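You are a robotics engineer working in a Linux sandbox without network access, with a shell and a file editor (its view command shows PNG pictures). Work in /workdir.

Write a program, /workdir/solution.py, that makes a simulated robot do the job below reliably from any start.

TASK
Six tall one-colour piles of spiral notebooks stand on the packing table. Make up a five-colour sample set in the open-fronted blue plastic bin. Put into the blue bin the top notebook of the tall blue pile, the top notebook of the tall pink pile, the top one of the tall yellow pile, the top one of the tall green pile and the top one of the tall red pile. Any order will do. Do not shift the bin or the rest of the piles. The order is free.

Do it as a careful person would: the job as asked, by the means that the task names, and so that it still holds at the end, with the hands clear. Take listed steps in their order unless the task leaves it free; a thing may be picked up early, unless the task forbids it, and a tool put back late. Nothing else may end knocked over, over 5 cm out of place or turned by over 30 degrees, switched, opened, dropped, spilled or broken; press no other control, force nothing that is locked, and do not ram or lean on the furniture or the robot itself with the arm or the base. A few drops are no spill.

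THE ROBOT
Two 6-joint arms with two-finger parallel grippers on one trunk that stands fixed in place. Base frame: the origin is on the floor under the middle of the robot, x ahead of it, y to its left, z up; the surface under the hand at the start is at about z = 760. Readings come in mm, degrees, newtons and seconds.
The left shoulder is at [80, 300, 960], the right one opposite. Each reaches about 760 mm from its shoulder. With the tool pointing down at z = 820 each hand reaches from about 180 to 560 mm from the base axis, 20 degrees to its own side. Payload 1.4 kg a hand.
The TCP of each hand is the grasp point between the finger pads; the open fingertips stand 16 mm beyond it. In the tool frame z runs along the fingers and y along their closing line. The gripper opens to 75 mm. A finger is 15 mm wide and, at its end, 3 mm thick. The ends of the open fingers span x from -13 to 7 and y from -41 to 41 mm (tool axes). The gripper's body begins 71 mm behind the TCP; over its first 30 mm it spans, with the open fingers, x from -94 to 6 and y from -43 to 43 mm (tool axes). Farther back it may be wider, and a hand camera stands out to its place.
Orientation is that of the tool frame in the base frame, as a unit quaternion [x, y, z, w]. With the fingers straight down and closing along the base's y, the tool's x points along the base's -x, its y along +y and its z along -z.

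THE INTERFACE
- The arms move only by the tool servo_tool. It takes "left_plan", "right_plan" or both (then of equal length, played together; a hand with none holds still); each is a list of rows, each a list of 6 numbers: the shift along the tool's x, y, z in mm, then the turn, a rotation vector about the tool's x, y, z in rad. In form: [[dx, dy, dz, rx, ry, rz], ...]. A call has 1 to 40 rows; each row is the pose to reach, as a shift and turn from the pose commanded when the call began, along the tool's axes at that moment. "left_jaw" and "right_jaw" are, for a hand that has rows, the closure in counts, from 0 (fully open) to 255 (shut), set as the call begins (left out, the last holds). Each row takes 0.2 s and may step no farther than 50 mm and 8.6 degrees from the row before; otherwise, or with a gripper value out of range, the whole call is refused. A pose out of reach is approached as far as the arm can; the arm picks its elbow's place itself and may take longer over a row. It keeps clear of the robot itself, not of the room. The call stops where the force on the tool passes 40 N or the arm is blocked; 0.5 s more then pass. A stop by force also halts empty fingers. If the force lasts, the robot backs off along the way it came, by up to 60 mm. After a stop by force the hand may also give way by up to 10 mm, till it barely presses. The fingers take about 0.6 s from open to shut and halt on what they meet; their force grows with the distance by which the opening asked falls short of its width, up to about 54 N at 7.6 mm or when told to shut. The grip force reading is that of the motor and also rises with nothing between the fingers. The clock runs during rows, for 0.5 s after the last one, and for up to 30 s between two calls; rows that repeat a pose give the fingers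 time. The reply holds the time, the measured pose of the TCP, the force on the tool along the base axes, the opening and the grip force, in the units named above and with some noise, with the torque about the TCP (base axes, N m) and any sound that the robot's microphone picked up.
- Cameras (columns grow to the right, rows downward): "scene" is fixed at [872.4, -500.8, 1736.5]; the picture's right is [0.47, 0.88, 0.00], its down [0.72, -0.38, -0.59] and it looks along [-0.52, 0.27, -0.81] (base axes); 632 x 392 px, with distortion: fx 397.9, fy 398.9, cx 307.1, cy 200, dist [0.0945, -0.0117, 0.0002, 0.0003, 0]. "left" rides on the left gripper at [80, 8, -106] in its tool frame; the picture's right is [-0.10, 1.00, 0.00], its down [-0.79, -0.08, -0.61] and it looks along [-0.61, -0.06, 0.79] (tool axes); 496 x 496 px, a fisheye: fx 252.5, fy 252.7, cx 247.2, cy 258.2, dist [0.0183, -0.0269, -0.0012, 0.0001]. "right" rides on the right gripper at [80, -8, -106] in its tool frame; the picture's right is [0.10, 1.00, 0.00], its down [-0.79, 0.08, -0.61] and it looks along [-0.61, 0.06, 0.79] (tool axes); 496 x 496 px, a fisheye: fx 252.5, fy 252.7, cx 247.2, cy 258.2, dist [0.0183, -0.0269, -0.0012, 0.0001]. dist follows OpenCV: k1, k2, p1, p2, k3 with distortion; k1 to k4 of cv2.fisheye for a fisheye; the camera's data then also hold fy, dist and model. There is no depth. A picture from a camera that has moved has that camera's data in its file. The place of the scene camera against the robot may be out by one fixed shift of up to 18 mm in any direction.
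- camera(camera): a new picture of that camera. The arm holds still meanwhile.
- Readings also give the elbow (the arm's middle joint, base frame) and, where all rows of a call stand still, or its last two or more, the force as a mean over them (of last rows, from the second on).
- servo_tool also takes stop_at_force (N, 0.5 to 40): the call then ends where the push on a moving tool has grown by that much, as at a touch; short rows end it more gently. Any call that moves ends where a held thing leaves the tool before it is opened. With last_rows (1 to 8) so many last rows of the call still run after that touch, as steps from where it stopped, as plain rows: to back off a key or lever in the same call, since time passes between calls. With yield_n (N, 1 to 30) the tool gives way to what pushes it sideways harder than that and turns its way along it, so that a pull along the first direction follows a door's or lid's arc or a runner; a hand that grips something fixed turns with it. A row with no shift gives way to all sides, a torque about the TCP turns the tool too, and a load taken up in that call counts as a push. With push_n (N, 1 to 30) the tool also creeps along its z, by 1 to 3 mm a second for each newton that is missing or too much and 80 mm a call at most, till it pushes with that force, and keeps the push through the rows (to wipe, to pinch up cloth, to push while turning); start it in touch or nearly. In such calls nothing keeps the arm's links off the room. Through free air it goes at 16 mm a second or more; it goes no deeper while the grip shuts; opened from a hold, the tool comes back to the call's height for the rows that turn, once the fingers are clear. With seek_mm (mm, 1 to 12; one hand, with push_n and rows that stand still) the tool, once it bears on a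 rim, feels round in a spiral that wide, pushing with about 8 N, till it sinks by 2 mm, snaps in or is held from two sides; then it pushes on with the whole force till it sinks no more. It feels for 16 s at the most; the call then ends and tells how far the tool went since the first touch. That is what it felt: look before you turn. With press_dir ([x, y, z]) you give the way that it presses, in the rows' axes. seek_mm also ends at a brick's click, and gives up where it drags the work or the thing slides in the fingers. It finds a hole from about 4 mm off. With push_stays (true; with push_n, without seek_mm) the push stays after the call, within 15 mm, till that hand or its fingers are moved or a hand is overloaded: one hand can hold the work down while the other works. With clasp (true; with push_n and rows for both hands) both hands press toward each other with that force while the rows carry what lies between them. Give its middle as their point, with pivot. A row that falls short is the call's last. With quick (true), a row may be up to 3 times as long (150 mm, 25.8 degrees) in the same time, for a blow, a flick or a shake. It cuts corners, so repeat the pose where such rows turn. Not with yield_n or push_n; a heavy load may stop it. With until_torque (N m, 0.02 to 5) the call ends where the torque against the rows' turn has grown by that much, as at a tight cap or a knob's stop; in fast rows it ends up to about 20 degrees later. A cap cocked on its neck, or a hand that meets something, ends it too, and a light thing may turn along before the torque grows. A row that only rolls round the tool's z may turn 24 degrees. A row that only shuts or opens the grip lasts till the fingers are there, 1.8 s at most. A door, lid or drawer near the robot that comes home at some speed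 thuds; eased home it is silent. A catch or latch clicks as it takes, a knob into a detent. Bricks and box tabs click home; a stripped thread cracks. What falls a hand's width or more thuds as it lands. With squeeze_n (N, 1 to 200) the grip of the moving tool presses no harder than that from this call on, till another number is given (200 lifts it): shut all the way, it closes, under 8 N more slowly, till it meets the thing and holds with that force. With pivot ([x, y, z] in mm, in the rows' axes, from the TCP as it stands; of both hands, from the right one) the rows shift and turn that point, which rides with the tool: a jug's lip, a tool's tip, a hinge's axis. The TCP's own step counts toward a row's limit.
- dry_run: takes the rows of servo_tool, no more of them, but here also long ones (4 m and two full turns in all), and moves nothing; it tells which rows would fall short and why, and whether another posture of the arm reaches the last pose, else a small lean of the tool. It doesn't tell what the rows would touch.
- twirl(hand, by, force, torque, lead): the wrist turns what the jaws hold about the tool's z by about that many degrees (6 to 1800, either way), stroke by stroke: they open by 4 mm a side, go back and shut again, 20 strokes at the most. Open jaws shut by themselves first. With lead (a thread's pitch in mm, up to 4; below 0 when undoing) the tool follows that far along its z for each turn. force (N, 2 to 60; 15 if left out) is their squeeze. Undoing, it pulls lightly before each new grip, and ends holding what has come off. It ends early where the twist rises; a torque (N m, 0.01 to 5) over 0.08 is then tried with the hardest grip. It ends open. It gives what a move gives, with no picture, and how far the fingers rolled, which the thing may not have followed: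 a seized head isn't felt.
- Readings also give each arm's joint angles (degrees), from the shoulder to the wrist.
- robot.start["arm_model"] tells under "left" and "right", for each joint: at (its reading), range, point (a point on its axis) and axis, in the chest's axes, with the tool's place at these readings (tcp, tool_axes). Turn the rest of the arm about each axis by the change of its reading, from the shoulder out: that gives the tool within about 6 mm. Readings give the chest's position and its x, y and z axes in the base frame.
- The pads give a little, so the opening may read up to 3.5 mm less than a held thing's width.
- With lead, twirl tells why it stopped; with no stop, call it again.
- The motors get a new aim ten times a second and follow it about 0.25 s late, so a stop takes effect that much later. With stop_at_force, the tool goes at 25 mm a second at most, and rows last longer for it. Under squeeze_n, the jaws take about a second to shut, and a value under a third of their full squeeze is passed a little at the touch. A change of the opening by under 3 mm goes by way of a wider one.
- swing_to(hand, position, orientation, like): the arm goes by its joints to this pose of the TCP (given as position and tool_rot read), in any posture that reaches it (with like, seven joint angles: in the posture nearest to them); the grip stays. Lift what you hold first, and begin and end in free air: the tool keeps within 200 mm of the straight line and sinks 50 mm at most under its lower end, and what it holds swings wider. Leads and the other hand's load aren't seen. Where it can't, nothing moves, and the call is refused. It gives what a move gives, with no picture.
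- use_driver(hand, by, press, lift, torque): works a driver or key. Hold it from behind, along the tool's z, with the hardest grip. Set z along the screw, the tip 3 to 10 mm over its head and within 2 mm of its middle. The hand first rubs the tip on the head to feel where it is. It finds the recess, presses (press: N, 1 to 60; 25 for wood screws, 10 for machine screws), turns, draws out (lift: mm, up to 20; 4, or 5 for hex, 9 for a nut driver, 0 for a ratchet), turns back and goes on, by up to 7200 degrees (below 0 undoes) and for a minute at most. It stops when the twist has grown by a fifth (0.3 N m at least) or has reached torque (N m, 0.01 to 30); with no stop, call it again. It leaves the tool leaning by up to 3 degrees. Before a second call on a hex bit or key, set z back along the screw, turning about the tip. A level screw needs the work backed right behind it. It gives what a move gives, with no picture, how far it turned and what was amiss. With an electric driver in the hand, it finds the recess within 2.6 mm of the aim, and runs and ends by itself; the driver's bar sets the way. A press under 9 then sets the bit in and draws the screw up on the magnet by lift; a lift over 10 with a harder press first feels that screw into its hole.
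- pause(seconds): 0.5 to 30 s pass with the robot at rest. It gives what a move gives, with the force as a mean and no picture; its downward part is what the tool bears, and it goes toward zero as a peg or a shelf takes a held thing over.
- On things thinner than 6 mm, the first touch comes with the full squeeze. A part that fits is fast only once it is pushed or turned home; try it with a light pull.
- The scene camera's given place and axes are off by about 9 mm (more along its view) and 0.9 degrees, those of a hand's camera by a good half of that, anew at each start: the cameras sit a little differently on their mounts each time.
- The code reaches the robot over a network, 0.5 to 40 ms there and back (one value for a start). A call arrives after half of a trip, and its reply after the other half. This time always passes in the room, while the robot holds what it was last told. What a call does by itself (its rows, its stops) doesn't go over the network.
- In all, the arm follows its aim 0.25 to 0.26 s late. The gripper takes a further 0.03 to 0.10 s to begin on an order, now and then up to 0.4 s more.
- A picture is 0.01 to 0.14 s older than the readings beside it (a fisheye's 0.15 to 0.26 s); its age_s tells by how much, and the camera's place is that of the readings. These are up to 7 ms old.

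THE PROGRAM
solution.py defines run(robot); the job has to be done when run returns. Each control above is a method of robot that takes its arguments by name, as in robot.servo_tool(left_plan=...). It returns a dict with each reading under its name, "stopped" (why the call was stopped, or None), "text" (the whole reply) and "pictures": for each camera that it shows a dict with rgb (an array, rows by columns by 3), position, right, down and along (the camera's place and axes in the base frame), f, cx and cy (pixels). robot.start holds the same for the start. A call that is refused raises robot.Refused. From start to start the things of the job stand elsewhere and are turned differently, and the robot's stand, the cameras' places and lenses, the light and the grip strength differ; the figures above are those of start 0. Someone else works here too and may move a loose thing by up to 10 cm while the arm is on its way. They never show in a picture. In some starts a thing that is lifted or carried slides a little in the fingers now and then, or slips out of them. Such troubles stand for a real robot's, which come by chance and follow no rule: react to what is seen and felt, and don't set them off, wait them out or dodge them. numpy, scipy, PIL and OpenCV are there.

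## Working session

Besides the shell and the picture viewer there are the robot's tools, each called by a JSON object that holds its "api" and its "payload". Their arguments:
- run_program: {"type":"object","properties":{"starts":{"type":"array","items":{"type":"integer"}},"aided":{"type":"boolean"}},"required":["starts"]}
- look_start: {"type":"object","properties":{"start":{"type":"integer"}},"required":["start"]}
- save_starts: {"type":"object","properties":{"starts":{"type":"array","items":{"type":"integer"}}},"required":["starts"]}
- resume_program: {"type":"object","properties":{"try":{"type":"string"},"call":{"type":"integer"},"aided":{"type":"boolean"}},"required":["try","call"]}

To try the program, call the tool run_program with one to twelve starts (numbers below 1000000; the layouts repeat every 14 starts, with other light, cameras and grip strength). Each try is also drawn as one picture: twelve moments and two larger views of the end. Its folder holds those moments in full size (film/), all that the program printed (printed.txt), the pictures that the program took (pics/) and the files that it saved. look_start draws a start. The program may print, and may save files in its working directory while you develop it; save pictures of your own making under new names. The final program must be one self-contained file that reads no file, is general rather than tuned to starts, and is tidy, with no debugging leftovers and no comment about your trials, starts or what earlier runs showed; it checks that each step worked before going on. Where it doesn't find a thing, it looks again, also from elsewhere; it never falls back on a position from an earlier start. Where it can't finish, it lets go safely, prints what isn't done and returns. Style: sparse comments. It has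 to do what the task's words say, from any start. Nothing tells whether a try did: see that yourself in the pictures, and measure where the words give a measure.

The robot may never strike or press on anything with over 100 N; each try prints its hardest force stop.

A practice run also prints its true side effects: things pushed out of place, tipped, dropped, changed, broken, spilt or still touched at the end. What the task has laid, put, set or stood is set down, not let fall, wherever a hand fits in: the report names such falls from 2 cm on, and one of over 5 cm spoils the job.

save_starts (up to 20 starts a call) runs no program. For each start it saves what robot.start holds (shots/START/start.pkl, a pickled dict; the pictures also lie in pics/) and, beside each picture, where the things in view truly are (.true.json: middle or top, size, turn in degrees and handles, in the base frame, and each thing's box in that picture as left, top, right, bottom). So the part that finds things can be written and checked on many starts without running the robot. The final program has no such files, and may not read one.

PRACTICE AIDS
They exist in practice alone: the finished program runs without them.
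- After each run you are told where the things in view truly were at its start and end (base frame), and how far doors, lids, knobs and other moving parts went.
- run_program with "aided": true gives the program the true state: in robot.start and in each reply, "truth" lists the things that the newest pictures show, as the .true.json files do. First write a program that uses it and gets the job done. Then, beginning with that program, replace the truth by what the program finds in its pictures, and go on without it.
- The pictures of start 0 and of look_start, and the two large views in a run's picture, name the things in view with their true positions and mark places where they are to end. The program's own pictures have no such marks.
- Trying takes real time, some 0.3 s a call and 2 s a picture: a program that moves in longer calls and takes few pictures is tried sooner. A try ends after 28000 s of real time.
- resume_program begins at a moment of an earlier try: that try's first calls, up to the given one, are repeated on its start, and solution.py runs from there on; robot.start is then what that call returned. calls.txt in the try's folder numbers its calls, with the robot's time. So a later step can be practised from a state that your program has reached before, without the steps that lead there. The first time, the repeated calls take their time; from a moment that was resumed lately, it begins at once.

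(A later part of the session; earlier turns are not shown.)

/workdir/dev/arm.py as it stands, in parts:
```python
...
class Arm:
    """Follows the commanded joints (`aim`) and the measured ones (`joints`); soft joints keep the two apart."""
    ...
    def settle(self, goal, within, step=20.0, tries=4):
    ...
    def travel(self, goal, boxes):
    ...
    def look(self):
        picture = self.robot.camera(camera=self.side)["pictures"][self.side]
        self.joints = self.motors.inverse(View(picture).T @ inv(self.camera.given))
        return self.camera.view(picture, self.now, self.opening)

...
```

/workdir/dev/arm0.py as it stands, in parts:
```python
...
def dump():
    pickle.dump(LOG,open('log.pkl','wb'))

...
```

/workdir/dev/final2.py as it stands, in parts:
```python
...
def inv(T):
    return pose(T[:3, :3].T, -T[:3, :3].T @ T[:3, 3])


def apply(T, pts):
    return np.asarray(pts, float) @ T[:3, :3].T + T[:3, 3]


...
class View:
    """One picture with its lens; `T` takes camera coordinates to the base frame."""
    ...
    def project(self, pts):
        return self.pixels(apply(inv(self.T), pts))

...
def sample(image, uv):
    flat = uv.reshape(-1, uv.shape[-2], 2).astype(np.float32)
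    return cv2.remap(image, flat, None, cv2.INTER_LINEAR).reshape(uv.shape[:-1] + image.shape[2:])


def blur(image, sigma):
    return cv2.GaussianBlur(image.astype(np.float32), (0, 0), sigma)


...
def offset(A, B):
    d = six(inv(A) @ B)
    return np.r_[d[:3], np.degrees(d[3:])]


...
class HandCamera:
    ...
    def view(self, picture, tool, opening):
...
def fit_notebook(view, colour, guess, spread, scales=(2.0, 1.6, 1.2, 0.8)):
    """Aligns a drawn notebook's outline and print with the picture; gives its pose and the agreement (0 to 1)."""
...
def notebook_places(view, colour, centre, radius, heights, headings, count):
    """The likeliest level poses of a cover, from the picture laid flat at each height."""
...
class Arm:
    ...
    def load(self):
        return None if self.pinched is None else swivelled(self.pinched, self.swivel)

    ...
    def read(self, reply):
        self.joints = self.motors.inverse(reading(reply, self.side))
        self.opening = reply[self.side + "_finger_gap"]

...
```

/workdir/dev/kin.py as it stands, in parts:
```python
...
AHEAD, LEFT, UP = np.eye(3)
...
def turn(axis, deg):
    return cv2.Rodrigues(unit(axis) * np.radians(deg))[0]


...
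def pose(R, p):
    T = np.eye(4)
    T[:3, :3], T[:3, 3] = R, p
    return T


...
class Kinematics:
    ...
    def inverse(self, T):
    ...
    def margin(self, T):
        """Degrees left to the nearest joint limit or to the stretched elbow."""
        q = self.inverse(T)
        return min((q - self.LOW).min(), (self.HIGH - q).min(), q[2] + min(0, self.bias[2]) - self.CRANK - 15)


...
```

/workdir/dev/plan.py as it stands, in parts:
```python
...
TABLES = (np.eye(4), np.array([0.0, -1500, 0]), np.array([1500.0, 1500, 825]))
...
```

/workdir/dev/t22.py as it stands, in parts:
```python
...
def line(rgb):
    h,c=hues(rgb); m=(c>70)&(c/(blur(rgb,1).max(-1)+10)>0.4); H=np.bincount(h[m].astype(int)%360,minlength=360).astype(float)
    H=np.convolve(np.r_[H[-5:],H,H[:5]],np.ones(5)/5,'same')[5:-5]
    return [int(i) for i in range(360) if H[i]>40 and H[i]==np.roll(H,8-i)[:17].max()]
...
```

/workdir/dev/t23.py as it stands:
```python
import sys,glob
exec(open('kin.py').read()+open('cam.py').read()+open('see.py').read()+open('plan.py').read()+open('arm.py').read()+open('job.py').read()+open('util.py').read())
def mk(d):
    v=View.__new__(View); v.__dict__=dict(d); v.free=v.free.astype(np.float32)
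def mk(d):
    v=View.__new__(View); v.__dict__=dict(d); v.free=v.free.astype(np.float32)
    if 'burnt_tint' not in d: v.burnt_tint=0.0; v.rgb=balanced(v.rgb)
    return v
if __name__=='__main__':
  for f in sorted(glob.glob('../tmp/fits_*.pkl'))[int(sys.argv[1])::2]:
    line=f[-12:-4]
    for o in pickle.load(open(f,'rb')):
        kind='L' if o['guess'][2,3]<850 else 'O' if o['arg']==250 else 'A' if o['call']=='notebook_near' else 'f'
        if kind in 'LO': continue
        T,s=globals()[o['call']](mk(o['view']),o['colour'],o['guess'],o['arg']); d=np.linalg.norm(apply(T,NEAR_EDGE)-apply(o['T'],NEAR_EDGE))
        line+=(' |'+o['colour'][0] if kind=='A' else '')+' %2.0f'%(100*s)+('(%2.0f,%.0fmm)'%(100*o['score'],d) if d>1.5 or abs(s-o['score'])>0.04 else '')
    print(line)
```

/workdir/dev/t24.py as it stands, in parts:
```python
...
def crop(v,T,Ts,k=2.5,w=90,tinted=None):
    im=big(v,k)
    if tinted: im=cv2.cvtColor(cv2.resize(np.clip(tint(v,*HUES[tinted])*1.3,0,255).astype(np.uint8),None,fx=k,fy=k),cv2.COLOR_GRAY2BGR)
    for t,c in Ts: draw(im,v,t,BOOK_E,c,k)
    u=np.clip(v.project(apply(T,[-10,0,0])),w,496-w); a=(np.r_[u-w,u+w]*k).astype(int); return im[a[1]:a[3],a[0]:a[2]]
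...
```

```bash
cd /workdir/dev; sed -n 75,400p cam.py; cat see.py
```

```text
def sample(image, uv):
    flat = uv.reshape(-1, uv.shape[-2], 2).astype(np.float32)
    return cv2.remap(image, flat, None, cv2.INTER_LINEAR).reshape(uv.shape[:-1] + image.shape[2:])


def blur(image, sigma):
    return cv2.GaussianBlur(image.astype(np.float32), (0, 0), sigma)


def masked_blur(image, mask, sigma):
    return blur(image * mask, sigma) / np.maximum(blur(mask, sigma), 1e-3)


def sharpened(image):
    return image.astype(np.float32) - blur(image, 4)


def gradients(image):
    return cv2.Sobel(image, -1, 1, 0) / 8, cv2.Sobel(image, -1, 0, 1) / 8


def off_hue(rgb, hue):
    """The degrees by which colours miss this hue, and their strength."""
    r, g, b = np.moveaxis(rgb, -1, 0)
    u, v = r - (g + b) / 2, 0.866 * (g - b)
    return np.abs((np.degrees(np.arctan2(v, u)) - hue + 180) % 360 - 180), np.hypot(u, v)


def tint(view, hue, core, rim):
    """How strongly each pixel shows this hue: fully within `core` degrees, not at all past `rim`."""
    rgb = blur(view.rgb, 0.5)
    off, strength = off_hue(rgb, hue)
    if view.burnt_tint:
        burnt = np.clip((np.median(rgb, -1) - 238) / 12, 0, 1) * np.minimum(strength / 15, 1)
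        strength = np.maximum(strength, view.burnt_tint * burnt)
    return (strength * np.clip((rim - off) / (rim - core), 0, 1)).astype(np.float32)


def along_lines(lines, spacing):
    points, directions = [], []
    for a, b in np.array(lines, float):
        n = max(2, int(np.linalg.norm(b - a) / spacing))
        points.append(a + (b - a) * ((np.arange(n) + 0.5) / n)[:, None])
        directions.append(np.tile(unit(b - a), (n, 1)))
    return np.vstack(points), np.vstack(directions)


def with_normals(view, T, points, directions):
    """Pixels and image normals of edge points; T takes them to camera coordinates."""
    uv = view.pixels(apply(T, points))
    t = view.pixels(apply(T, points + directions)) - uv
    return uv, t[:, ::-1] * [1, -1] / np.maximum(np.linalg.norm(t, axis=1, keepdims=True), 1e-9)


def flow(view, T, points):
    """Pixel motion of points for each mm and degree that their frame T moves."""
    base = view.pixels(apply(T, points))
    steps = np.diag([1, 1, 1] + [np.radians(1)] * 3) * 0.1
    return np.stack([(view.pixels(apply(T @ from_six(s), points)) - base) * 10 for s in steps], -1)


def moved(T, step):
    return T @ from_six(np.r_[step[:3], np.radians(step[3:])])


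def offset(A, B):
    d = six(inv(A) @ B)
    return np.r_[d[:3], np.degrees(d[3:])]


def solve_step(J, residual, weight, drift, spread):
    """One Gauss-Newton step with a prior; `drift` is how far the pose has left the prior."""
    stiff = 1 / np.square(spread)
    H = (J.T * weight) @ J + np.diag(stiff)
    return np.linalg.solve(H, (J.T * weight) @ residual - stiff * drift)


def misfit(seen, drawn, use, gain, tolerance):
    """The drawn image's slope, its error and a weight that falls for outliers, at the pixels in use."""
    slope = np.stack([g[use] for g in gradients(drawn.astype(np.float32))], 1) / gain
    error = (seen - drawn)[use] / gain
    return slope, error, 1 / (1 + (error / tolerance) ** 2)


def nearest_edge(response, uv, normals, reach):
    """Signed distance to the best edge along each normal, and its strength."""
    o = np.arange(-reach, reach + 0.01, 0.25)
    r = response(uv[:, None] + o[:, None] * normals[:, None], normals[:, None])
    j = (r * np.exp(-0.5 * (o / reach) ** 2)).argmax(1)
    return o[j], r[np.arange(len(j)), j] * (np.abs(o[j]) < reach)


class HandCamera:
    """Keeps the camera's true place on the gripper, found from the outline of the open fingers."""
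    OUTER = [(4.7, 40.3, 16), (5.3, 44.6, -11.2), (6.3, 59.9, -51)]
    PAD_NEAR = [(4.3, 37.5, 16), (5.9, 40.6, -56)]
    PAD_FAR = [(-10.1, 37.4, 10.5), (-49.4, 39.8, -34.2)]

    def __init__(self, picture, tool):
        self.given = inv(tool) @ View(picture).T
        self.mount = self.given
        self.edges = []
        lines = np.array([self.OUTER[:2], self.OUTER[1:], self.PAD_NEAR, self.PAD_FAR])
        self.points, self.directions = along_lines(np.r_[lines, lines * [1, -1, 1]], 3.0)

    def response(self, uv, n):
        each = [np.linalg.norm(sample(gx, uv) * n[..., :1] + sample(gy, uv) * n[..., 1:], axis=-1)
                for gx, gy in self.edges]
        return np.mean(np.sqrt(np.minimum(each, 1.0)), 0) ** 2

    def calibrate(self, view):
        self.edges.append(gradients(blur(np.sqrt(view.rgb + 8.0), 1.0)))
        T0 = inv(self.given)
        _, n = with_normals(view, T0, self.points, self.directions)
        grid = np.mgrid[-13.5:14:1.5, -13.5:14:1.5, -30:31:2.0].reshape(3, -1).T
        uv = view.pixels(apply(T0, self.points) + grid[:, None])
        T = shift(*grid[np.sqrt(self.response(uv, n[None])).mean(1).argmax()]) @ T0
        for reach in (4, 3, 2, 2, 2, 2):
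            uv, n = with_normals(view, T, self.points, self.directions)
            miss, strength = nearest_edge(self.response, uv, n, reach)
            weight = np.minimum(strength / 0.3, 1) ** 2 / (1 + (miss / 0.8) ** 2)
            J = np.einsum("ni,nij->nj", n, flow(view, T, self.points))
            T = moved(T, solve_step(J, miss, weight, offset(T0, T), [8, 8, 8, 0.3, 0.3, 0.3]))
        self.mount = inv(T)

    def view(self, picture, tool, opening):
        view = View(picture)
        if opening > 74 and len(self.edges) < 5:
            self.calibrate(view)
        view.T = tool @ self.mount
        y, seen = opening / 2, inv(self.mount)
        finger = np.array([(5, y - 1, 17), (5, y + 4, 17), (-10, y - 1, 12), (-65, y, -55), (7, y + 28, -58),
                           (7, y, -64), (-20, y + 28, -101)])
        body = np.array([(7, s * 62, z) for s in (-1, 1) for z in (-62, -85, -125)] + [(7, 0, -62), (0, 0, -150)])
        pinched = np.array([(30, 6, 0), (30, -6, 0), (-70, 6, 0), (-70, -6, 0), (70, 9, 135), (70, -9, 135)])
        hidden = np.zeros(view.rgb.shape[:2], np.uint8)
        for part in [finger, finger * [1, -1, 1], body] + [pinched] * (opening < 2 * THICK):
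            cv2.fillConvexPoly(hidden, cv2.convexHull(view.pixels(apply(seen, part)).astype(np.int32)), 1)
        rows, columns = np.indices(hidden.shape)
        hidden[np.hypot(columns - view.c[0], rows - view.c[1]) > 1.07 * view.f[0]] = 1
        view.free = 1.0 - cv2.dilate(hidden, np.ones((5, 5), np.uint8)).astype(np.float32)
        return view


# A notebook's frame: x from the label end to the far end, y away from the spiral, origin on the cover.
BOOK_LOW, BOOK_HIGH = np.array([-62.5, -35.0, -8.0]), np.array([62.5, 41.0, 0.0])
LENGTH, THICK = 125.0, 8.0
HUES = {"blue": (196, 16, 26), "pink": (325, 17, 26), "yellow": (53, 9, 20), "green": (134, 18, 45),
        "red": (5, 14, 22)}
DARK_HUES = {"blue": 209, "pink": 334, "yellow": 50, "green": 140, "red": 0, "purple": 290}


def cover_colour(view, book):
    """Names a cover's colour by its darkest spots, whose hue glare does not shift."""
    uv = view.project(apply(book, np.mgrid[-59:60:2.0, -24:38:2.0, 0:1].reshape(3, -1).T))[None]
    spots = sample(view.rgb, uv)[sample(view.free, uv) > 0.5].astype(float)
    dark = np.median(spots[np.argsort(spots.sum(1))[:len(spots) // 10]], 0)
    return min(DARK_HUES, key=lambda colour: off_hue(dark, DARK_HUES[colour])[0])


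def cover_print():
    """A cover at 4 px a mm in three layers: the card, the teeth at its ends and the label. Rows run along y."""
    card, teeth, label = np.ones((304, 500), np.float32), *np.zeros((2, 304, 500), np.float32)

    def px(x, y):
        return int(round(4 * (x + 62.5))), int(round(4 * (y + 35)))

    for y, end in product(np.arange(-35, 40, 7.6), (-1, 1)):
        cv2.fillConvexPoly(teeth, np.array([px(62.5 * end, y), px(54.5 * end, y + 3.8), px(62.5 * end, y + 7.6)]), 1)
    for x in np.arange(-56.5, 58, 6.27):
        cv2.circle(card, px(x, -30.7), 5, 0.05, -1)
        cv2.line(card, px(x, -30.7), px(x + 1, -35), 0.15, 4)
    cv2.rectangle(label, px(-26, -18), px(0, 31), 1, 3)
    cv2.rectangle(label, px(-21.8, -11), px(-13.2, 23.5), 0.5, -1)
    cv2.rectangle(label, px(-7.6, -13), px(-4.6, 25.5), 0.3, -1)
    return blur(np.dstack([card, teeth * card, label]), 1.5)


COVER = cover_print()


def usual_mix(colour):
    """How much of its hue each layer of a cover adds in ordinary light."""
    return np.array([1, -0.2, -0.2 if colour == "yellow" else -0.8], np.float32)


def ink_mix(colour):
    """How much brighter than the card each layer is; unlike the hue, this keeps its sign in glare."""
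    return np.array([0, -1.0, -0.8] if colour == "yellow" else [0, -0.5, 1.0], np.float32)


def fit_notebook(view, colour, guess, spread, scales=(2.0, 1.6, 1.2, 0.8)):
    """Aligns a drawn notebook's outline and print with the picture; gives its pose and the agreement (0 to 1)."""
    camera, (hue, core, rim) = inv(view.T), HUES[colour]
    corners = np.array([(x, y, 0) for x in (-62.5, 0, 62.5) for y in (-35, 41)])
    uv = view.project(apply(guess, corners))
    zoom = min(1.0, np.ptp(uv, axis=0).max() / 110)
    low = np.maximum(uv.min(0) - 26 * zoom, 0).astype(int)
    high = np.minimum(uv.max(0) + 26 * zoom, view.rgb.shape[1::-1]).astype(int)
    if (high - low).min() < 16 or np.ptp(uv, axis=0).max() > 330:
        return guess, 0.0
    window = np.s_[low[1]:high[1], low[0]:high[0]]
    seen, free = tint(view, hue, core + 7, rim + 7)[window], view.free[window]
    bright = np.log(view.rgb[window].mean(-1) + 20)
    fine = np.stack(np.meshgrid(*[np.arange(a, b, 0.5) - 0.25 for a, b in zip(low, high)]), -1)
    rays = view.rays(fine).reshape(fine.shape[:2] + (3,)).astype(np.float32)

    def halve(image):
        return cv2.resize(image.astype(np.float32), seen.shape[::-1], interpolation=cv2.INTER_AREA)

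    def draw(T):
        eye = inv(camera @ T).astype(np.float32)
        d = rays @ eye[:3, :3].T + 1e-9
        a, b = (BOOK_LOW - eye[:3, 3]).astype(np.float32) / d, (BOOK_HIGH - eye[:3, 3]).astype(np.float32) / d
        enter, leave = np.minimum(a, b).max(-1), np.maximum(a, b).min(-1)
        hit = (enter < leave) & (enter > 0)
        spot = np.clip(eye[:3, 3] + d * np.where(hit, enter, np.abs(b[..., 2]))[..., None], BOOK_LOW, BOOK_HIGH)
        cover = hit & (spot[..., 2] > -0.01)
        layers = halve(cover[..., None] * sample(COVER, np.clip(4 * (spot - BOOK_LOW)[..., :2] - 0.5, 0, [499, 303])))
        return layers @ usual_mix(colour), layers, halve(hit), halve(spot)

    def centred(T):
        shade, layers, solid, spot = draw(T)
        pad, match = int(24 * zoom), 0
        whole = cv2.dilate((solid > 0.5).astype(np.uint8), np.ones((3, 3), np.uint8)) * free
        label = (layers[..., 0] > 0.95) * (np.abs(spot[..., :2] - [-13, 6]) < [19, 29]).all(-1) * free
        for image, drawn, mask, share in ((seen, shade, whole, 1.0),
                                          (sharpened(bright), sharpened(layers @ ink_mix(colour)), label, 0.5)):
            wide = np.pad(blur(image, 1.2), pad, mode="edge")
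            alike = cv2.matchTemplate(wide, blur(drawn, 1.2), cv2.TM_CCOEFF_NORMED, mask=mask)
            match = match + share * np.where(np.abs(alike) <= 1, alike, 0)
        row, column = np.unravel_index(match.argmax(), match.shape)
        J = flow(view, camera @ T, corners)[..., :3].mean(0)
        return T @ shift(*np.linalg.pinv(J) @ [column - pad, row - pad])

    T = centred(guess) if scales[0] > 1.5 else guess
    past_spiral = (inv(guess) @ view.T)[1, 3] < -35
    for scale in scales:
        sigma = max(0.7, scale * zoom)
        target = blur(seen, np.sqrt(sigma ** 2 - 0.4))
        for _ in range(4):
            shade, layers, solid, spot = draw(T)
            distance = cv2.distanceTransform((solid < 0.5).astype(np.uint8), cv2.DIST_L2, 3)
            use = (distance < 1 + sigma) & (free > 0.5)
            inner = blur((layers[..., 0] > 0.95) * (spot[..., 1] > -26) * free, 1.2) > 0.9
            if inner.sum() < 100:
                return T, 0.0
            outside = (distance > 1.5 * sigma) * free
            behind = np.minimum(masked_blur(seen, outside, 2 * sigma), np.median(seen[shade > 0.5])) * (1 - solid)
            u, v = spot[..., 0] / 60, spot[..., 1] / 40
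            wired = past_spiral * layers[..., 0] * np.clip((-29.5 - spot[..., 1]) / 1.5, 0, 1)
            light = [shade, solid, layers[..., 1], layers[..., 2], shade * u, shade * v]
            if scale < 1.5:
                light += [shade * u * u, shade * u * v, shade * v * v, wired, wired * u]
            light = [blur(k, sigma) for k in light]
            A, rest = np.stack([k[use] for k in light], 1), (target - blur(behind, sigma))[use]
            damping = np.diag(np.r_[1e-3, len(A) * np.array([0.02, 0.004, 0.001]), np.ones(len(light) - 4)])
            gain = np.linalg.solve(A.T @ A + damping, A.T @ rest)
            if gain[0] < 12:
                return T, 0.0
            model = sum(g * k for g, k in zip(gain, light)) + blur(behind, sigma)
            ink, drawn = (masked_blur(k, inner, sigma) - masked_blur(k, inner, 3 * sigma)
                          for k in (bright, blur(layers @ ink_mix(colour), 0.6)))
            contrast = ink[inner].std() / max(drawn[inner].std(), 1e-6) + 1e-9
            tolerance, emphasis = (0.35, 1.5) if scale > 1.5 else (0.15, 2.2)
            misfits = [misfit(target, model, use, gain[0], tolerance),
                       misfit(ink, contrast * drawn, inner, contrast / emphasis, 0.25 * emphasis)]
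            slope, error, weight = map(np.concatenate, zip(*misfits))
            J = -np.einsum("ni,nij->nj", slope, flow(view, camera @ T, np.r_[spot[use], spot[inner]]))
            T = moved(T, 1.3 * solve_step(J, error, weight / (0.3 * sigma) ** 2, offset(guess, T), spread))
    detail = [(k - blur(k, 4 * sigma))[use] for k in (target, model)]
    outline, printed = np.nan_to_num([np.corrcoef(*detail)[0, 1], np.corrcoef(ink[inner], drawn[inner])[0, 1]])
    return T, float((outline + printed) / 2 * min(1.0, 1.3 * (solid * free).sum() / solid.sum()))


def notebook_places(view, colour, centre, radius, heights, headings, count):
    """The likeliest level poses of a cover, from the picture laid flat at each height."""
    step, size = 2.5, int(2 * (radius + 85) / 2.5)
    art = blur(np.pad(cv2.resize(COVER @ usual_mix(colour), (50, 30), interpolation=cv2.INTER_AREA), 3), 0.8)
    seen = tint(view, *HUES[colour]) * view.free
    grid = (np.indices((size, size))[::-1].transpose(1, 2, 0) - (size - 1) / 2) * step
    found = []
    for heading, z in product(headings, heights):
        T = pose(turn(UP, heading), [centre[0], centre[1], z])
        flat = blur(sample(seen, view.project(apply(T, np.dstack([grid, 0 * grid[..., 0]])))), 0.8)
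        match = cv2.matchTemplate(flat, art, cv2.TM_CCOEFF_NORMED)
        match *= np.clip(cv2.matchTemplate(flat, art, cv2.TM_CCORR) / art.sum() / 70, 0, 1)
        peaks = (match == cv2.dilate(match, np.ones((9, 9), np.uint8))) & (match > 0.3)
        for row, column in np.argwhere(peaks):
            x, y = grid[row, column] + (np.array(art.shape[::-1]) - 1) / 2 * step
            found.append((match[row, column], T @ shift(x, y - 3, 0)))
    best = []
    for score, T in sorted(found, key=lambda f: -f[0]):
        if all(gap(T, other)[0] > 14 or gap(T, other)[1] > 25 for _, other in best):
            best.append((score, T))
            if len(best) == count:
                break
    return best


def end_of_strip(image, corner, inward, stations):
    """The change in colour across the end of a strip, and how rough the strip is short of it."""
    line = corner[:, None] + inward[:, None] * np.array(stations)[:, None]
    beside = 1.5 * inward[:, None, ::-1] * [1, -1]
    change = np.linalg.norm(np.diff(sample(image, np.stack([line - beside, line + beside])), axis=2), axis=-1)
    return change[..., 0].min(0), change[..., 1:].mean((0, 2))


def edge_on_scores(view, books):
    """How well each pose explains a held notebook, which shows as a long even strip and a stub by the fingers."""
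    image = np.log(blur(view.rgb, 0.8) + 12)
    spiral_shows = apply(inv(books[0]), view.T[:3, 3])[1] < 0
    near, far, half = (-38.0, 41.0, 5.0) if spiral_shows else (41.0, -35.0, 4.0)
    droops = np.arange(-21, 21.1, 1.5)
    strips = np.array([[[(-52, near, 0.1 * droop + z), (62.5, near, droop + z)] for z in (-4 - half, -4 + half)]
                       for droop in droops])
    stubs = np.array([[(x, far, z), (x, far + 10 * np.sign(near), z)]
                      for x in np.arange(-66.5, -48) for z in (-6, -4, -2)])

    def contrast(uv, step):
        return np.linalg.norm(sample(image, uv + step) - sample(image, uv - step), axis=-1)

    def strip_score(book):
        start, tip = np.moveaxis(view.project(apply(book, strips)), 2, 0)
        run, across = (tip - start).mean(1), 1.8 * unit(tip[:, 1] - tip[:, 0])[:, None, None]
        rims = start[:, :, None] + (tip - start)[:, :, None] * np.linspace(0, 1, 50)[:, None]
        shade = sample(image, rims.mean(1))
        shade -= np.median(shade[:, :16], 1, keepdims=True)
        even = np.exp(-shade.var(-1) / 0.12 ** 2 - (shade.mean(-1) / 0.7) ** 2)
        shown = (even * np.minimum(contrast(rims, across) / 0.25, 1).mean(1)).mean(-1)
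        last = tip[:, :, None] - unit(run)[:, None, None] * np.arange(2, 15, 2)[:, None]
        flanks = np.log(np.minimum(contrast(last, across).mean(-1), 0.6) + 0.05).mean(-1)
        step, rough = end_of_strip(image, tip.mean(1), -unit(run), (-3, 2, 6, 10, 14))
        ending = 1.4 * np.log(np.minimum(step, 0.6) + 0.05) - np.log(rough + 0.1) + 1.1 * flanks
        return (np.linalg.norm(run, axis=1) * (shown - 0.72) / 13 + ending - np.log1p((droops / 5) ** 2)).max()

    def stub_score(book):
        corner, inner = np.moveaxis(view.project(apply(book, stubs)), 1, 0)
        step, rough = end_of_strip(image, corner, unit(inner - corner), (-2, 2, 6, 10, 14))
        return (np.log((np.minimum(step, 0.5) + 0.03) / (rough + 0.12)) - ((stubs[:, 0, 0] + 58) / 9) ** 2).max()

    return np.array([strip_score(book) + stub_score(book) for book in books])


# The bin's frame: x from the open front to the back wall, origin under the middle of its floor.
BIN_LONG, BIN_WIDE, BIN_TALL, BIN_LIP, BIN_FLOOR = 116.5, 73.5, 125.0, 65.0, 4.0
BIN_HUE, BENCH = (224, 9, 17), 760.0


def bin_walls():
    a, b, h = BIN_LONG, BIN_WIDE, BIN_TALL
    walls = [[(-a, s * b, 0), (a, s * b, 0), (a, s * b, h), (-a, s * b, h)] for s in (-1, 1)]
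    walls += [[(x, -b, 0), (x, b, 0), (x, b, z), (x, -b, z)] for x, z in ((a, h), (-a, BIN_LIP))]
    return np.array(walls + [[(-a, -b, 0), (a, -b, 0), (a, b, 0), (-a, b, 0)]], float)


def bin_outline(view, T):
    walls = bin_walls()
    t = np.linspace(0, 1, 8, endpoint=False)[:, None]
    rims = walls[:, :, None] + (np.roll(walls, -1, 1) - walls)[:, :, None] * t
    mask = np.zeros(view.rgb.shape[:2], np.uint8)
    for rim in view.project(apply(T, rims.reshape(len(walls), -1, 3))):
        cv2.fillPoly(mask, [np.round(np.clip(rim, -2000, 2000) * 8).astype(np.int32)], 1, shift=3)
    return mask.astype(np.float32)


def bin_colours(view):
    """How much each pixel looks like the bin's plastic, and how much like a coloured cover."""
    bright = blur(view.rgb, 0.5).max(-1) + 25
    blue = np.clip((tint(view, *BIN_HUE) / bright - 0.07) / 0.18, 0, 1)
    disc = cv2.getStructuringElement(cv2.MORPH_ELLIPSE, (11, 11) if view.fisheye else (3, 3))
    blue = cv2.morphologyEx(blue.astype(np.float32), cv2.MORPH_CLOSE, disc)
    cover = np.clip((tint(view, 0, 180, 181) / bright - 0.2) / 0.15, 0, 1) * (1 - blue)
    return blue, cover.astype(np.float32)


def bin_agreement(view, blue, cover, T):
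    """Share of the drawn bin that is blue, less the share of its surround that is blue too."""
    mask = bin_outline(view, T)
    width = 2 * int(np.sqrt(mask.sum()) / 14) + 3
    ring = (cv2.dilate(mask, np.ones((width, width), np.uint8)) - mask) * view.free
    mask *= view.free * (1 - 0.8 * cover)
    if mask.sum() < 400:
        return 0.0
    return float((blue * mask).sum() / mask.sum() - (blue * ring).sum() / max(ring.sum(), 1))


def fit_bin(view, blue, guess, spread, reaches):
    """Draws the bin's outline onto the blue in the picture; gives its pose and the share of outline met."""
    walls = bin_walls()[:4]
    points, directions = along_lines([(w[i - 1], w[i]) for w in walls for i in range(4)], 5.0)
    points[:, 2] -= BIN_TALL / 2
    gx, gy = gradients(blur(blue, 1.0))
    clear = cv2.erode(view.free, np.ones((5, 5), np.uint8), borderValue=0)
    up, camera = shift(0, 0, BIN_TALL / 2), inv(view.T)
    T, met = guess @ up, 0.0

    def response(uv, n):
        return -(sample(gx, uv) * n[..., 0] + sample(gy, uv) * n[..., 1]) * sample(clear, uv)

    for reach in reaches:
        mask = bin_outline(view, T @ inv(up))
        uv, n = with_normals(view, camera @ T, points, directions)
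        outward = sample(mask, uv - 2.5 * n) - sample(mask, uv + 2.5 * n)
        use = (np.abs(outward) > 0.8) & (sample(clear, uv) > 0.99)
        if use.sum() < 20:
            return guess, 0.0
        n = n[use] * np.sign(outward[use])[:, None]
        miss, strength = nearest_edge(response, uv[use], n, reach)
        weight = np.clip(strength / 0.15, 0, 1) / (1 + (miss / max(1.0, reach / 2.5)) ** 2) / max(2.0, reach / 2) ** 2
        J = np.einsum("ni,nij->nj", n, flow(view, camera @ T, points[use]))
        T = moved(T, solve_step(J, miss, weight, offset(guess @ up, T), spread))
        met = np.mean((strength > 0.06) & (np.abs(miss) < 2))
    return T @ inv(up), float(met)


def best_bin(view, guesses, spread, rough=(24, 18, 12, 8, 5, 4, 3, 3)):
    """Fits the bin from each guess; gives the best pose and its score (0 to 1)."""
    blue, cover = bin_colours(view)
    best = None, 0.0
    for guess in guesses:
        T, _ = fit_bin(view, blue, guess, spread, rough)
        T, met = fit_bin(view, blue, T, spread, (8, 5, 4, 3, 3))
        score = np.sqrt(met) * bin_agreement(view, blue, cover, T)
        if score > best[1]:
            best = T, score
    return best


def blue_spots(view):
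    """Where on the bench the largest blue patches of a picture would stand."""
    blue = (bin_colours(view)[0] * view.free > 0.5).astype(np.uint8)
    solid = cv2.dilate(cv2.morphologyEx(blue, cv2.MORPH_OPEN, np.ones((3, 3), np.uint8)), np.ones((7, 7), np.uint8))
    _, _, stats, middles = cv2.connectedComponentsWithStats(solid)
    largest = [i for i in 1 + np.argsort(-stats[1:, cv2.CC_STAT_AREA])[:3] if stats[i, cv2.CC_STAT_AREA] > 800]
    return [view.on_level(middles[i], BENCH + BIN_TALL / 2)[0] * [1, 1, 0] + BENCH * UP for i in largest]


def area_in_bin(view, colour, bin_):
    """Square centimetres of this cover colour that show within the bin."""
    grid = np.mgrid[-110:111:4.0, -68:69:4.0, 25:26].reshape(3, -1).T
    uv = view.project(apply(bin_, grid))[None]
    strength = tint(view, *HUES[colour]) / (blur(view.rgb, 0.5).max(-1) + 25)
    return 0.16 * float((sample(strength * view.free, uv) > 0.33).sum())
```

```bash
cd /workdir/dev; tail -3 ../runs/026_start157/calls.txt; cat > xbase.py <<'E'

import pickle, traceback
np.set_printoptions(precision=1, suppress=True, linewidth=200)
LOG = []
def note(*a):
    print(file=open('notes.txt','a'), *[('%.2f' % x if isinstance(x, float) else tuple(x) if isinstance(x, tuple) else x) for x in a], flush=True)
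def held(arm, tag): pass
class Spy:
    def __init__(self, robot):
        self.robot, self.Refused = robot, robot.Refused
        self.start = dict(robot.start)
        if 'left' not in self.start.get('pictures', {}) or 'right' not in self.start['pictures']:
            self.start['pictures'] = {c: robot.camera(camera=c)['pictures'][c] for c in ('left', 'right')}
    def servo_tool(self, **k):
        r = self.robot.servo_tool(**k); LOG.append(('move', dict({a: b for a, b in r.items() if a != 'pictures'}, order=k))); self.last = r
        if r['stopped']: note('!! STOP', r['t'], r['stopped'])
        return r
    def camera(self, **k):
        r = self.robot.camera(**k); LOG.append(('look', r)); self.truth = r.get('truth', [])
        return r
def fallen(spy):
    return [u for u in spy.truth if u['name'] == 'spiral notebook' and (u['tilt'] > 8 or u['centre'][2] < 768)]
def run(robot):
    spy = Spy(robot)
    try: experiment(spy)
    except Exception as e:
        note(traceback.format_exc()); print(repr(e))
    pickle.dump([('start', spy.start)] + LOG, open('log.pkl', 'wb'))
E
cat > xb.sh <<'E'
cd /workdir/dev; cat kin.py cam.py see.py plan.py arm.py job.py xbase.py $1 > ../solution.py
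E
cat > x1.py <<'E'
def experiment(spy):
    arm = Arm(spy, 'left')
    spy.camera(camera='scene'); print(fallen(spy))
    c = np.array([552, 360, 765.])
    down = np.array([-AHEAD, LEFT, -UP]).T
    for dz, pitch, roll in ((150, 25, 0), (60, 25, 0), (40, 20, 35), (40, 20, -35)):
        R = turn(LEFT, -pitch) @ turn(AHEAD, roll) @ down
        T = pose(R, c + [-20, 0, dz])
        print(arm.kin.inverse(T), arm.kin.margin(T))
        if arm.kin.margin(T) < 3: continue
        if dz == 150: arm.travel(T, [TABLES])
        arm.settle(T, 3)
        arm.look(); print(fallen(spy))
E
sh xb.sh x1.py
```

```text
135 236.3 s camera
136 239.2 s servo_tool
137 245.5 s servo_tool
```

{"api": "resume_program", "payload": {"try": "026_start157", "call": 137, "aided": true}}

```text
start 157: the program ran to its end; ended at 262 s after 14 calls; force stops 0; side effects: red notebook is still touched; red notebook was dropped, not set down; spiral notebook was let fall 20 cm into its place; picture: runs/030_start157/film.png
truly, at the start (base frame, mm): spiral notebook middle [715.0, -75.0, 906.0], turned 90.0 degrees; parts bin middle [399.0, 61.0, 822.0], turned -113.0 degrees; spiral notebook middle [720.0, 28.0, 906.0], turned 90.0 degrees; spiral notebook middle [715.0, 142.0, 896.0], turned 90.0 degrees; spiral notebook middle [719.0, 372.0, 924.0], turned 90.0 degrees; spiral notebook middle [714.0, 262.0, 916.0], turned 90.0 degrees; far ear of the mailer box flap middle [572.0, -299.0, 826.0], turned to 0.0 degrees (shut 95.0, open 0.0); mailer box flap middle [681.0, -295.0, 826.0], turned to 0.1 degrees (shut 100.0, open 0.0); wrapped exercise book pack middle [696.0, -382.0, 854.0], turned -68.0 degrees; exercise book middle [688.0, -407.0, 832.0], turned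 -70.0 degrees; notebook cover middle [714.0, 267.0, 919.0], turned to -0.0 degrees (shut 0.0, open 185.0); notebook cover middle [719.0, 376.0, 928.0], turned to -0.0 degrees (shut 0.0, open 185.0); spiral notebook middle [732.0, 278.0, 896.0], turned -90.0 degrees; notebook cover middle [732.0, 273.0, 900.0], turned to -0.0 degrees (shut 0.0, open 185.0); stiff spiral notebook middle [733.0, 277.0, 878.0], turned -88.0 degrees; mailer box lid middle [696.0, -451.0, 826.0], turned to -0.0 degrees (shut 0.0, open 170.0)
truly, at the end (base frame, mm): parts bin middle [399.0, 61.0, 822.0], turned -113.0 degrees; spiral notebook middle [436.0, 58.0, 789.0], turned 64.0 degrees; spiral notebook middle [552.0, 358.0, 765.0], turned 106.0 degrees; spiral notebook middle [448.0, 65.0, 798.0], turned 61.0 degrees; notebook cover middle [551.0, 363.0, 761.0], turned to -0.0 degrees (shut 0.0, open 185.0); stiff spiral notebook middle [741.0, 369.0, 808.0], turned 91.0 degrees; stiff spiral notebook middle [742.0, 370.0, 826.0], turned 87.0 degrees; stiff spiral notebook middle [742.0, 370.0, 774.0], turned 90.0 degrees; stiff spiral notebook middle [743.0, 385.0, 800.0], turned -90.0 degrees; stiff spiral notebook middle [744.0, 369.0, 791.0], turned 92.0 degrees; stiff spiral notebook middle [744.0, 386.0, 783.0], turned -91.0 degrees; stiff spiral notebook middle [744.0, 385.0, 835.0], turned -90.0 degrees; stiff spiral notebook middle [746.0, 385.0, 818.0], turned -90.0 degrees; stiff spiral notebook middle [742.0, 386.0, 765.0], turned -90.0 degrees; stiff spiral notebook middle [747.0, 369.0, 843.0], turned 87.0 degrees; stiff spiral notebook middle [746.0, 369.0, 861.0], turned 88.0 degrees
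truly, parts that move: far ear of the mailer box flap turns from 95 (shut) to 0 (open) degrees: 0 at the start, 0 to 0 on the way, 0 at the end; mailer box flap turns from 100 (shut) to 0 (open) degrees: 0.1 at the start, 0.1 to 0.1 on the way, 0.1 at the end; notebook cover turns from 0 (shut) to 185 (open) degrees: -0 at the start, -0 to -0 on the way, -0 at the end; notebook cover turns from 0 (shut) to 185 (open) degrees: -0 at the start, -0 to -0 on the way, -0 at the end; notebook cover turns from 0 (shut) to 185 (open) degrees: -0 at the start, -0 to -0 on the way, -0 at the end; mailer box lid turns from 0 (shut) to 170 (open) degrees: -0 at the start, -0 to -0 on the way, -0 at the end; notebook cover turns from 0 (shut) to 185 (open) degrees: -0 at the start, -0 to -0 on the way, -0 at the end; notebook cover turns from 0 (shut) to 185 (open) degrees: -0 at the start, -0 to -0 on the way, -0 at the end
[{'name': 'spiral notebook', 'centre': [552.0, 360.0, 765.0], 'size': [82.0, 125.0, 12.0], 'yaw': 106.0, 'tilt': 179, 'foot_top_z': [758.0, 773.0]}]
[ 7.7 33.1 77.5 44.6  3.3  7. ] 43.35635738724831
[{'name': 'spiral notebook', 'centre': [552.0, 360.0, 765.0], 'size': [82.0, 125.0, 12.0], 'yaw': 106.0, 'tilt': 179, 'foot_top_z': [758.0, 773.0]}]
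[ 7.7 38.7 89.6 26.9  3.3  7. ] 60.77591453769966
[{'name': 'spiral notebook', 'centre': [552.0, 360.0, 765.0], 'size': [82.0, 125.0, 12.0], 'yaw': 106.0, 'tilt': 179, 'foot_top_z': [758.0, 773.0]}]
[ -4.3  49.5  80.8  32.6 -36.4  -5.1] 51.621665605590074
[{'name': 'spiral notebook', 'centre': [552.0, 360.0, 765.0], 'size': [82.0, 125.0, 12.0], 'yaw': 106.0, 'tilt': 179, 'foot_top_z': [758.0, 773.0]}]
[18.4 58.1 63.8 51.9 39.3 22.5] 34.96723298271995
[{'name': 'spiral notebook', 'centre': [552.0, 358.0, 765.0], 'size': [82.0, 125.0, 12.0], 'yaw': 106.0, 'tilt': 179, 'foot_top_z': [758.0, 773.0]}]
```

```bash
cd /workdir/runs/030_start157; python3 - <<'E'
from PIL import Image
import glob
fs=sorted(glob.glob('pics/*_left.png'))[-4:]
m=Image.new('RGB',(1600,1600))
for i,f in enumerate(fs): m.paste(Image.open(f).crop((60,40,440,420)).resize((800,800),Image.BICUBIC),((i%2)*800,(i//2)*800))
m.save('/workdir/tmp/m.png')
E
```

```text
(no output)
```

View /workdir/tmp/m.png

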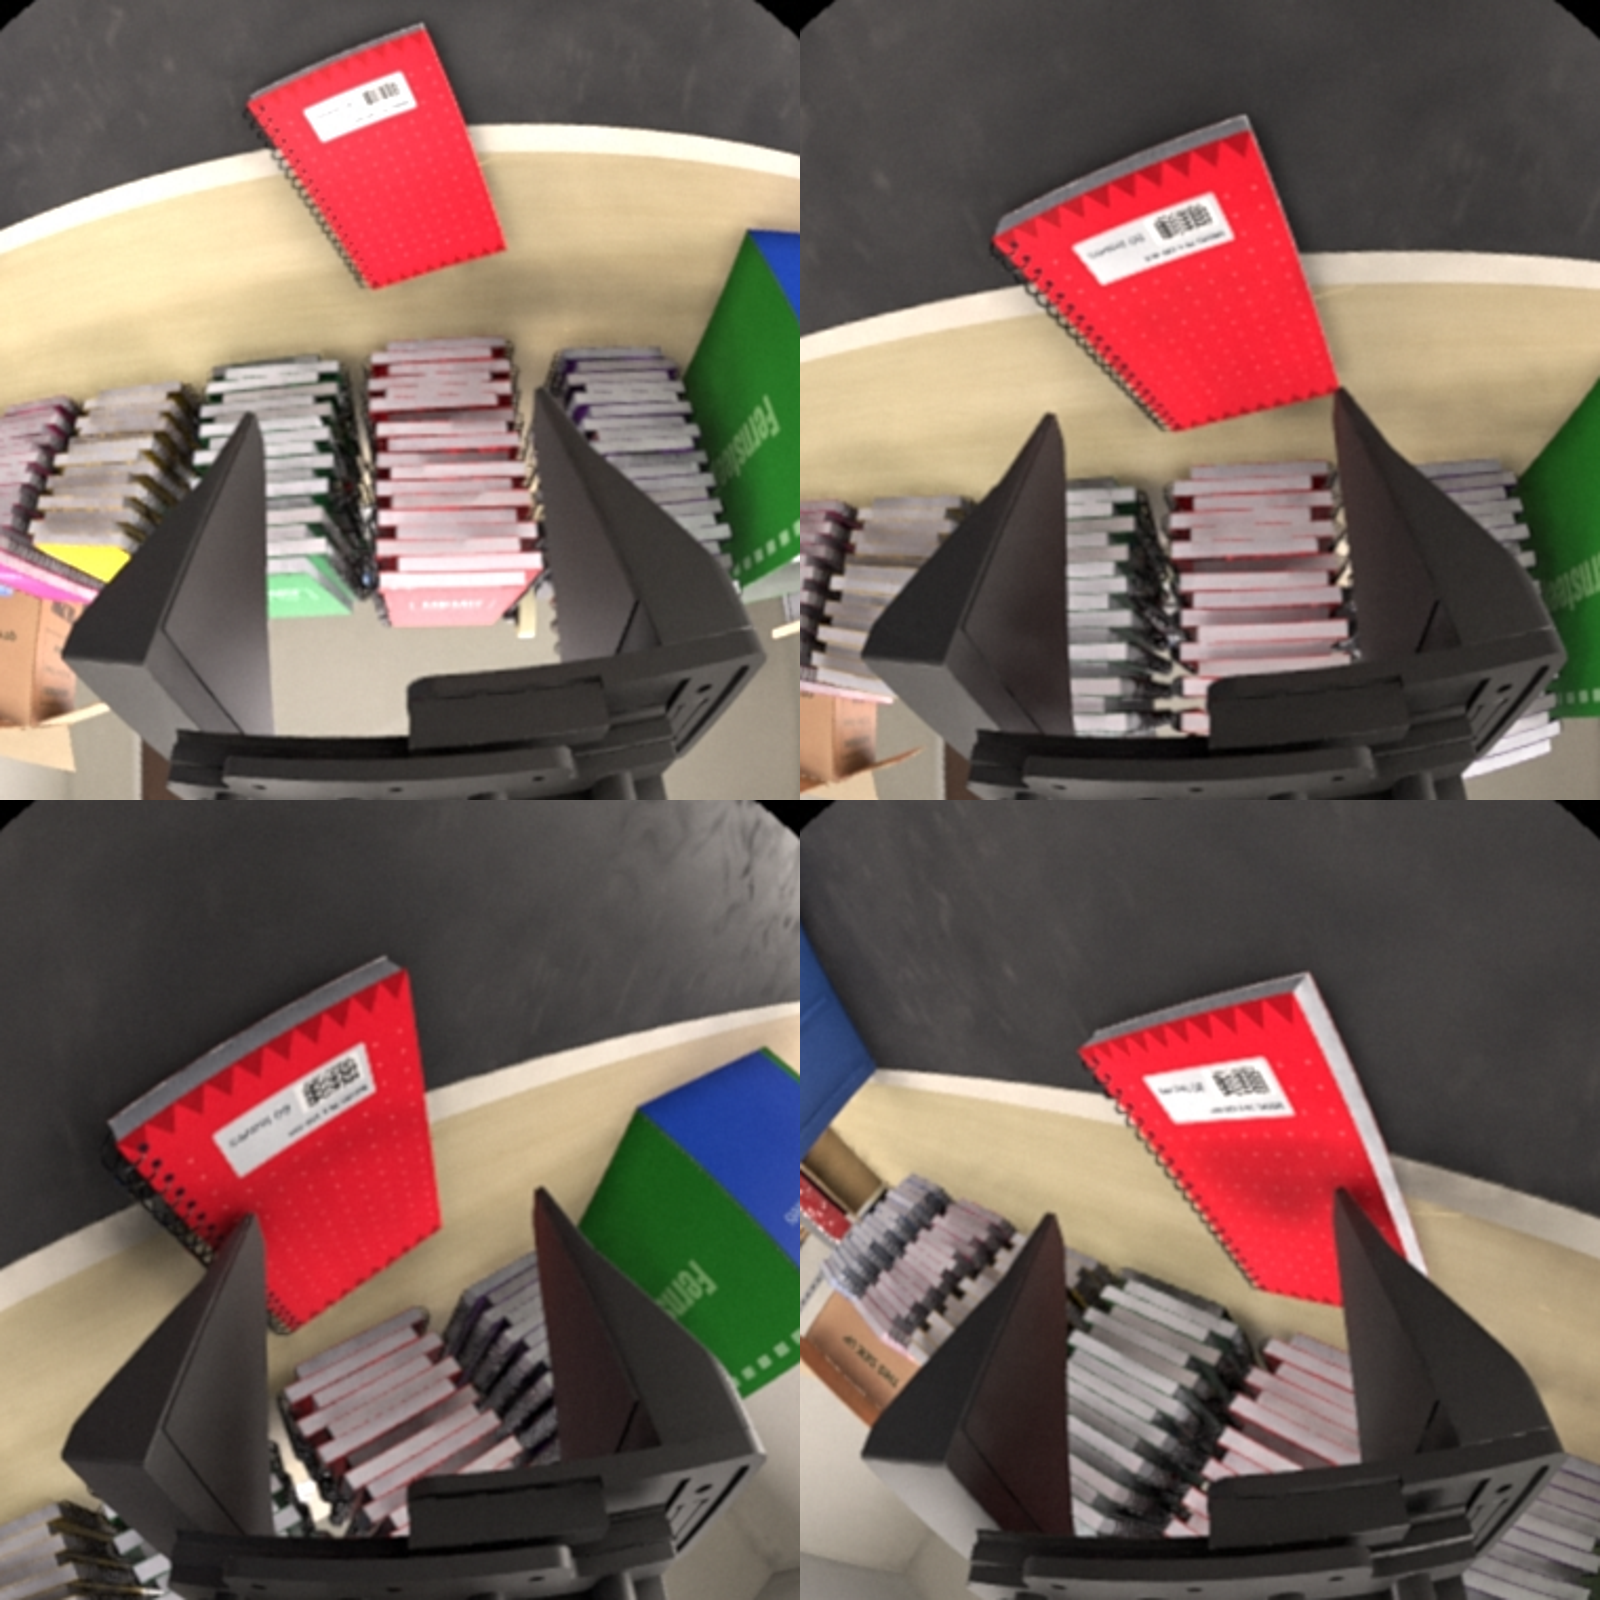

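```bash
cd /workdir/dev; cat > t101.py <<'E'
__name__='x'; exec(open('t23.py').read())
def note(*a): pass
L=pickle.load(open('../runs/030_start157/log.pkl','rb'))
start=L[0][1]
class R: start=start
arm=Arm(R,'left')
def back_print():
    c=COVER.copy(); c[...,2]=0
    lab=np.zeros(c.shape[:2],np.float32)
    px=lambda x,y:(int(round(4*(x+62.5))),int(round(4*(y+35))))
    cv2.rectangle(lab,px(-45,-15),px(-28,28),1.1,-1)
    cv2.rectangle(lab,px(-42,9),px(-33,24),0.6,-1)
    c[...,2]=blur(lab,1.5); return c
COVER=back_print()
ims=[]
for k,r in L[1:]:
    if k=='move': arm.read(r)
    if k=='look' and 'left' in r['pictures'] and r['t']>247:
        pic=r['pictures']['left']; arm.joints=arm.motors.inverse(View(pic).T@inv(arm.camera.given))
        v=arm.camera.view(pic,arm.now,75)
        g=pose(turn(UP,16),[552,360,769])
        T=notebook_places(v,'red',g[:2,3],60,[769],[6,16,26],1)[0][1]
        for _ in range(2): T,s=fit_notebook(v,'red',T,[30,30,30,5,5,10])
        print(s,offset(g,T))
        grid=np.mgrid[-45:50:0.25,-70:70:0.25,0:1][[1,0,2]].reshape(3,380,560).transpose(1,2,0)
        ims.append(sample(v.rgb,v.project(apply(T,grid)))[:,:,::-1].copy())
        for x in range(-60,61,10): cv2.line(ims[-1],(4*(x+70),0),(4*(x+70),8 if x else 20),(255,255,0))
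        for y in range(-40,41,10): cv2.line(ims[-1],(0,4*(y+45)),(8 if y else 20,4*(y+45)),(255,255,0))
cv2.imwrite('../tmp/m.png',np.vstack([np.hstack(ims[-4:-2]),np.hstack(ims[-2:])]))
E
python3 t101.py
```

```text
Traceback (most recent call last):
  File "/workdir/dev/t101.py", line 18, in <module>
    if k=='look' and 'left' in r['pictures'] and r['t']>247:
                                                 ~^^^^^
KeyError: 't'
```

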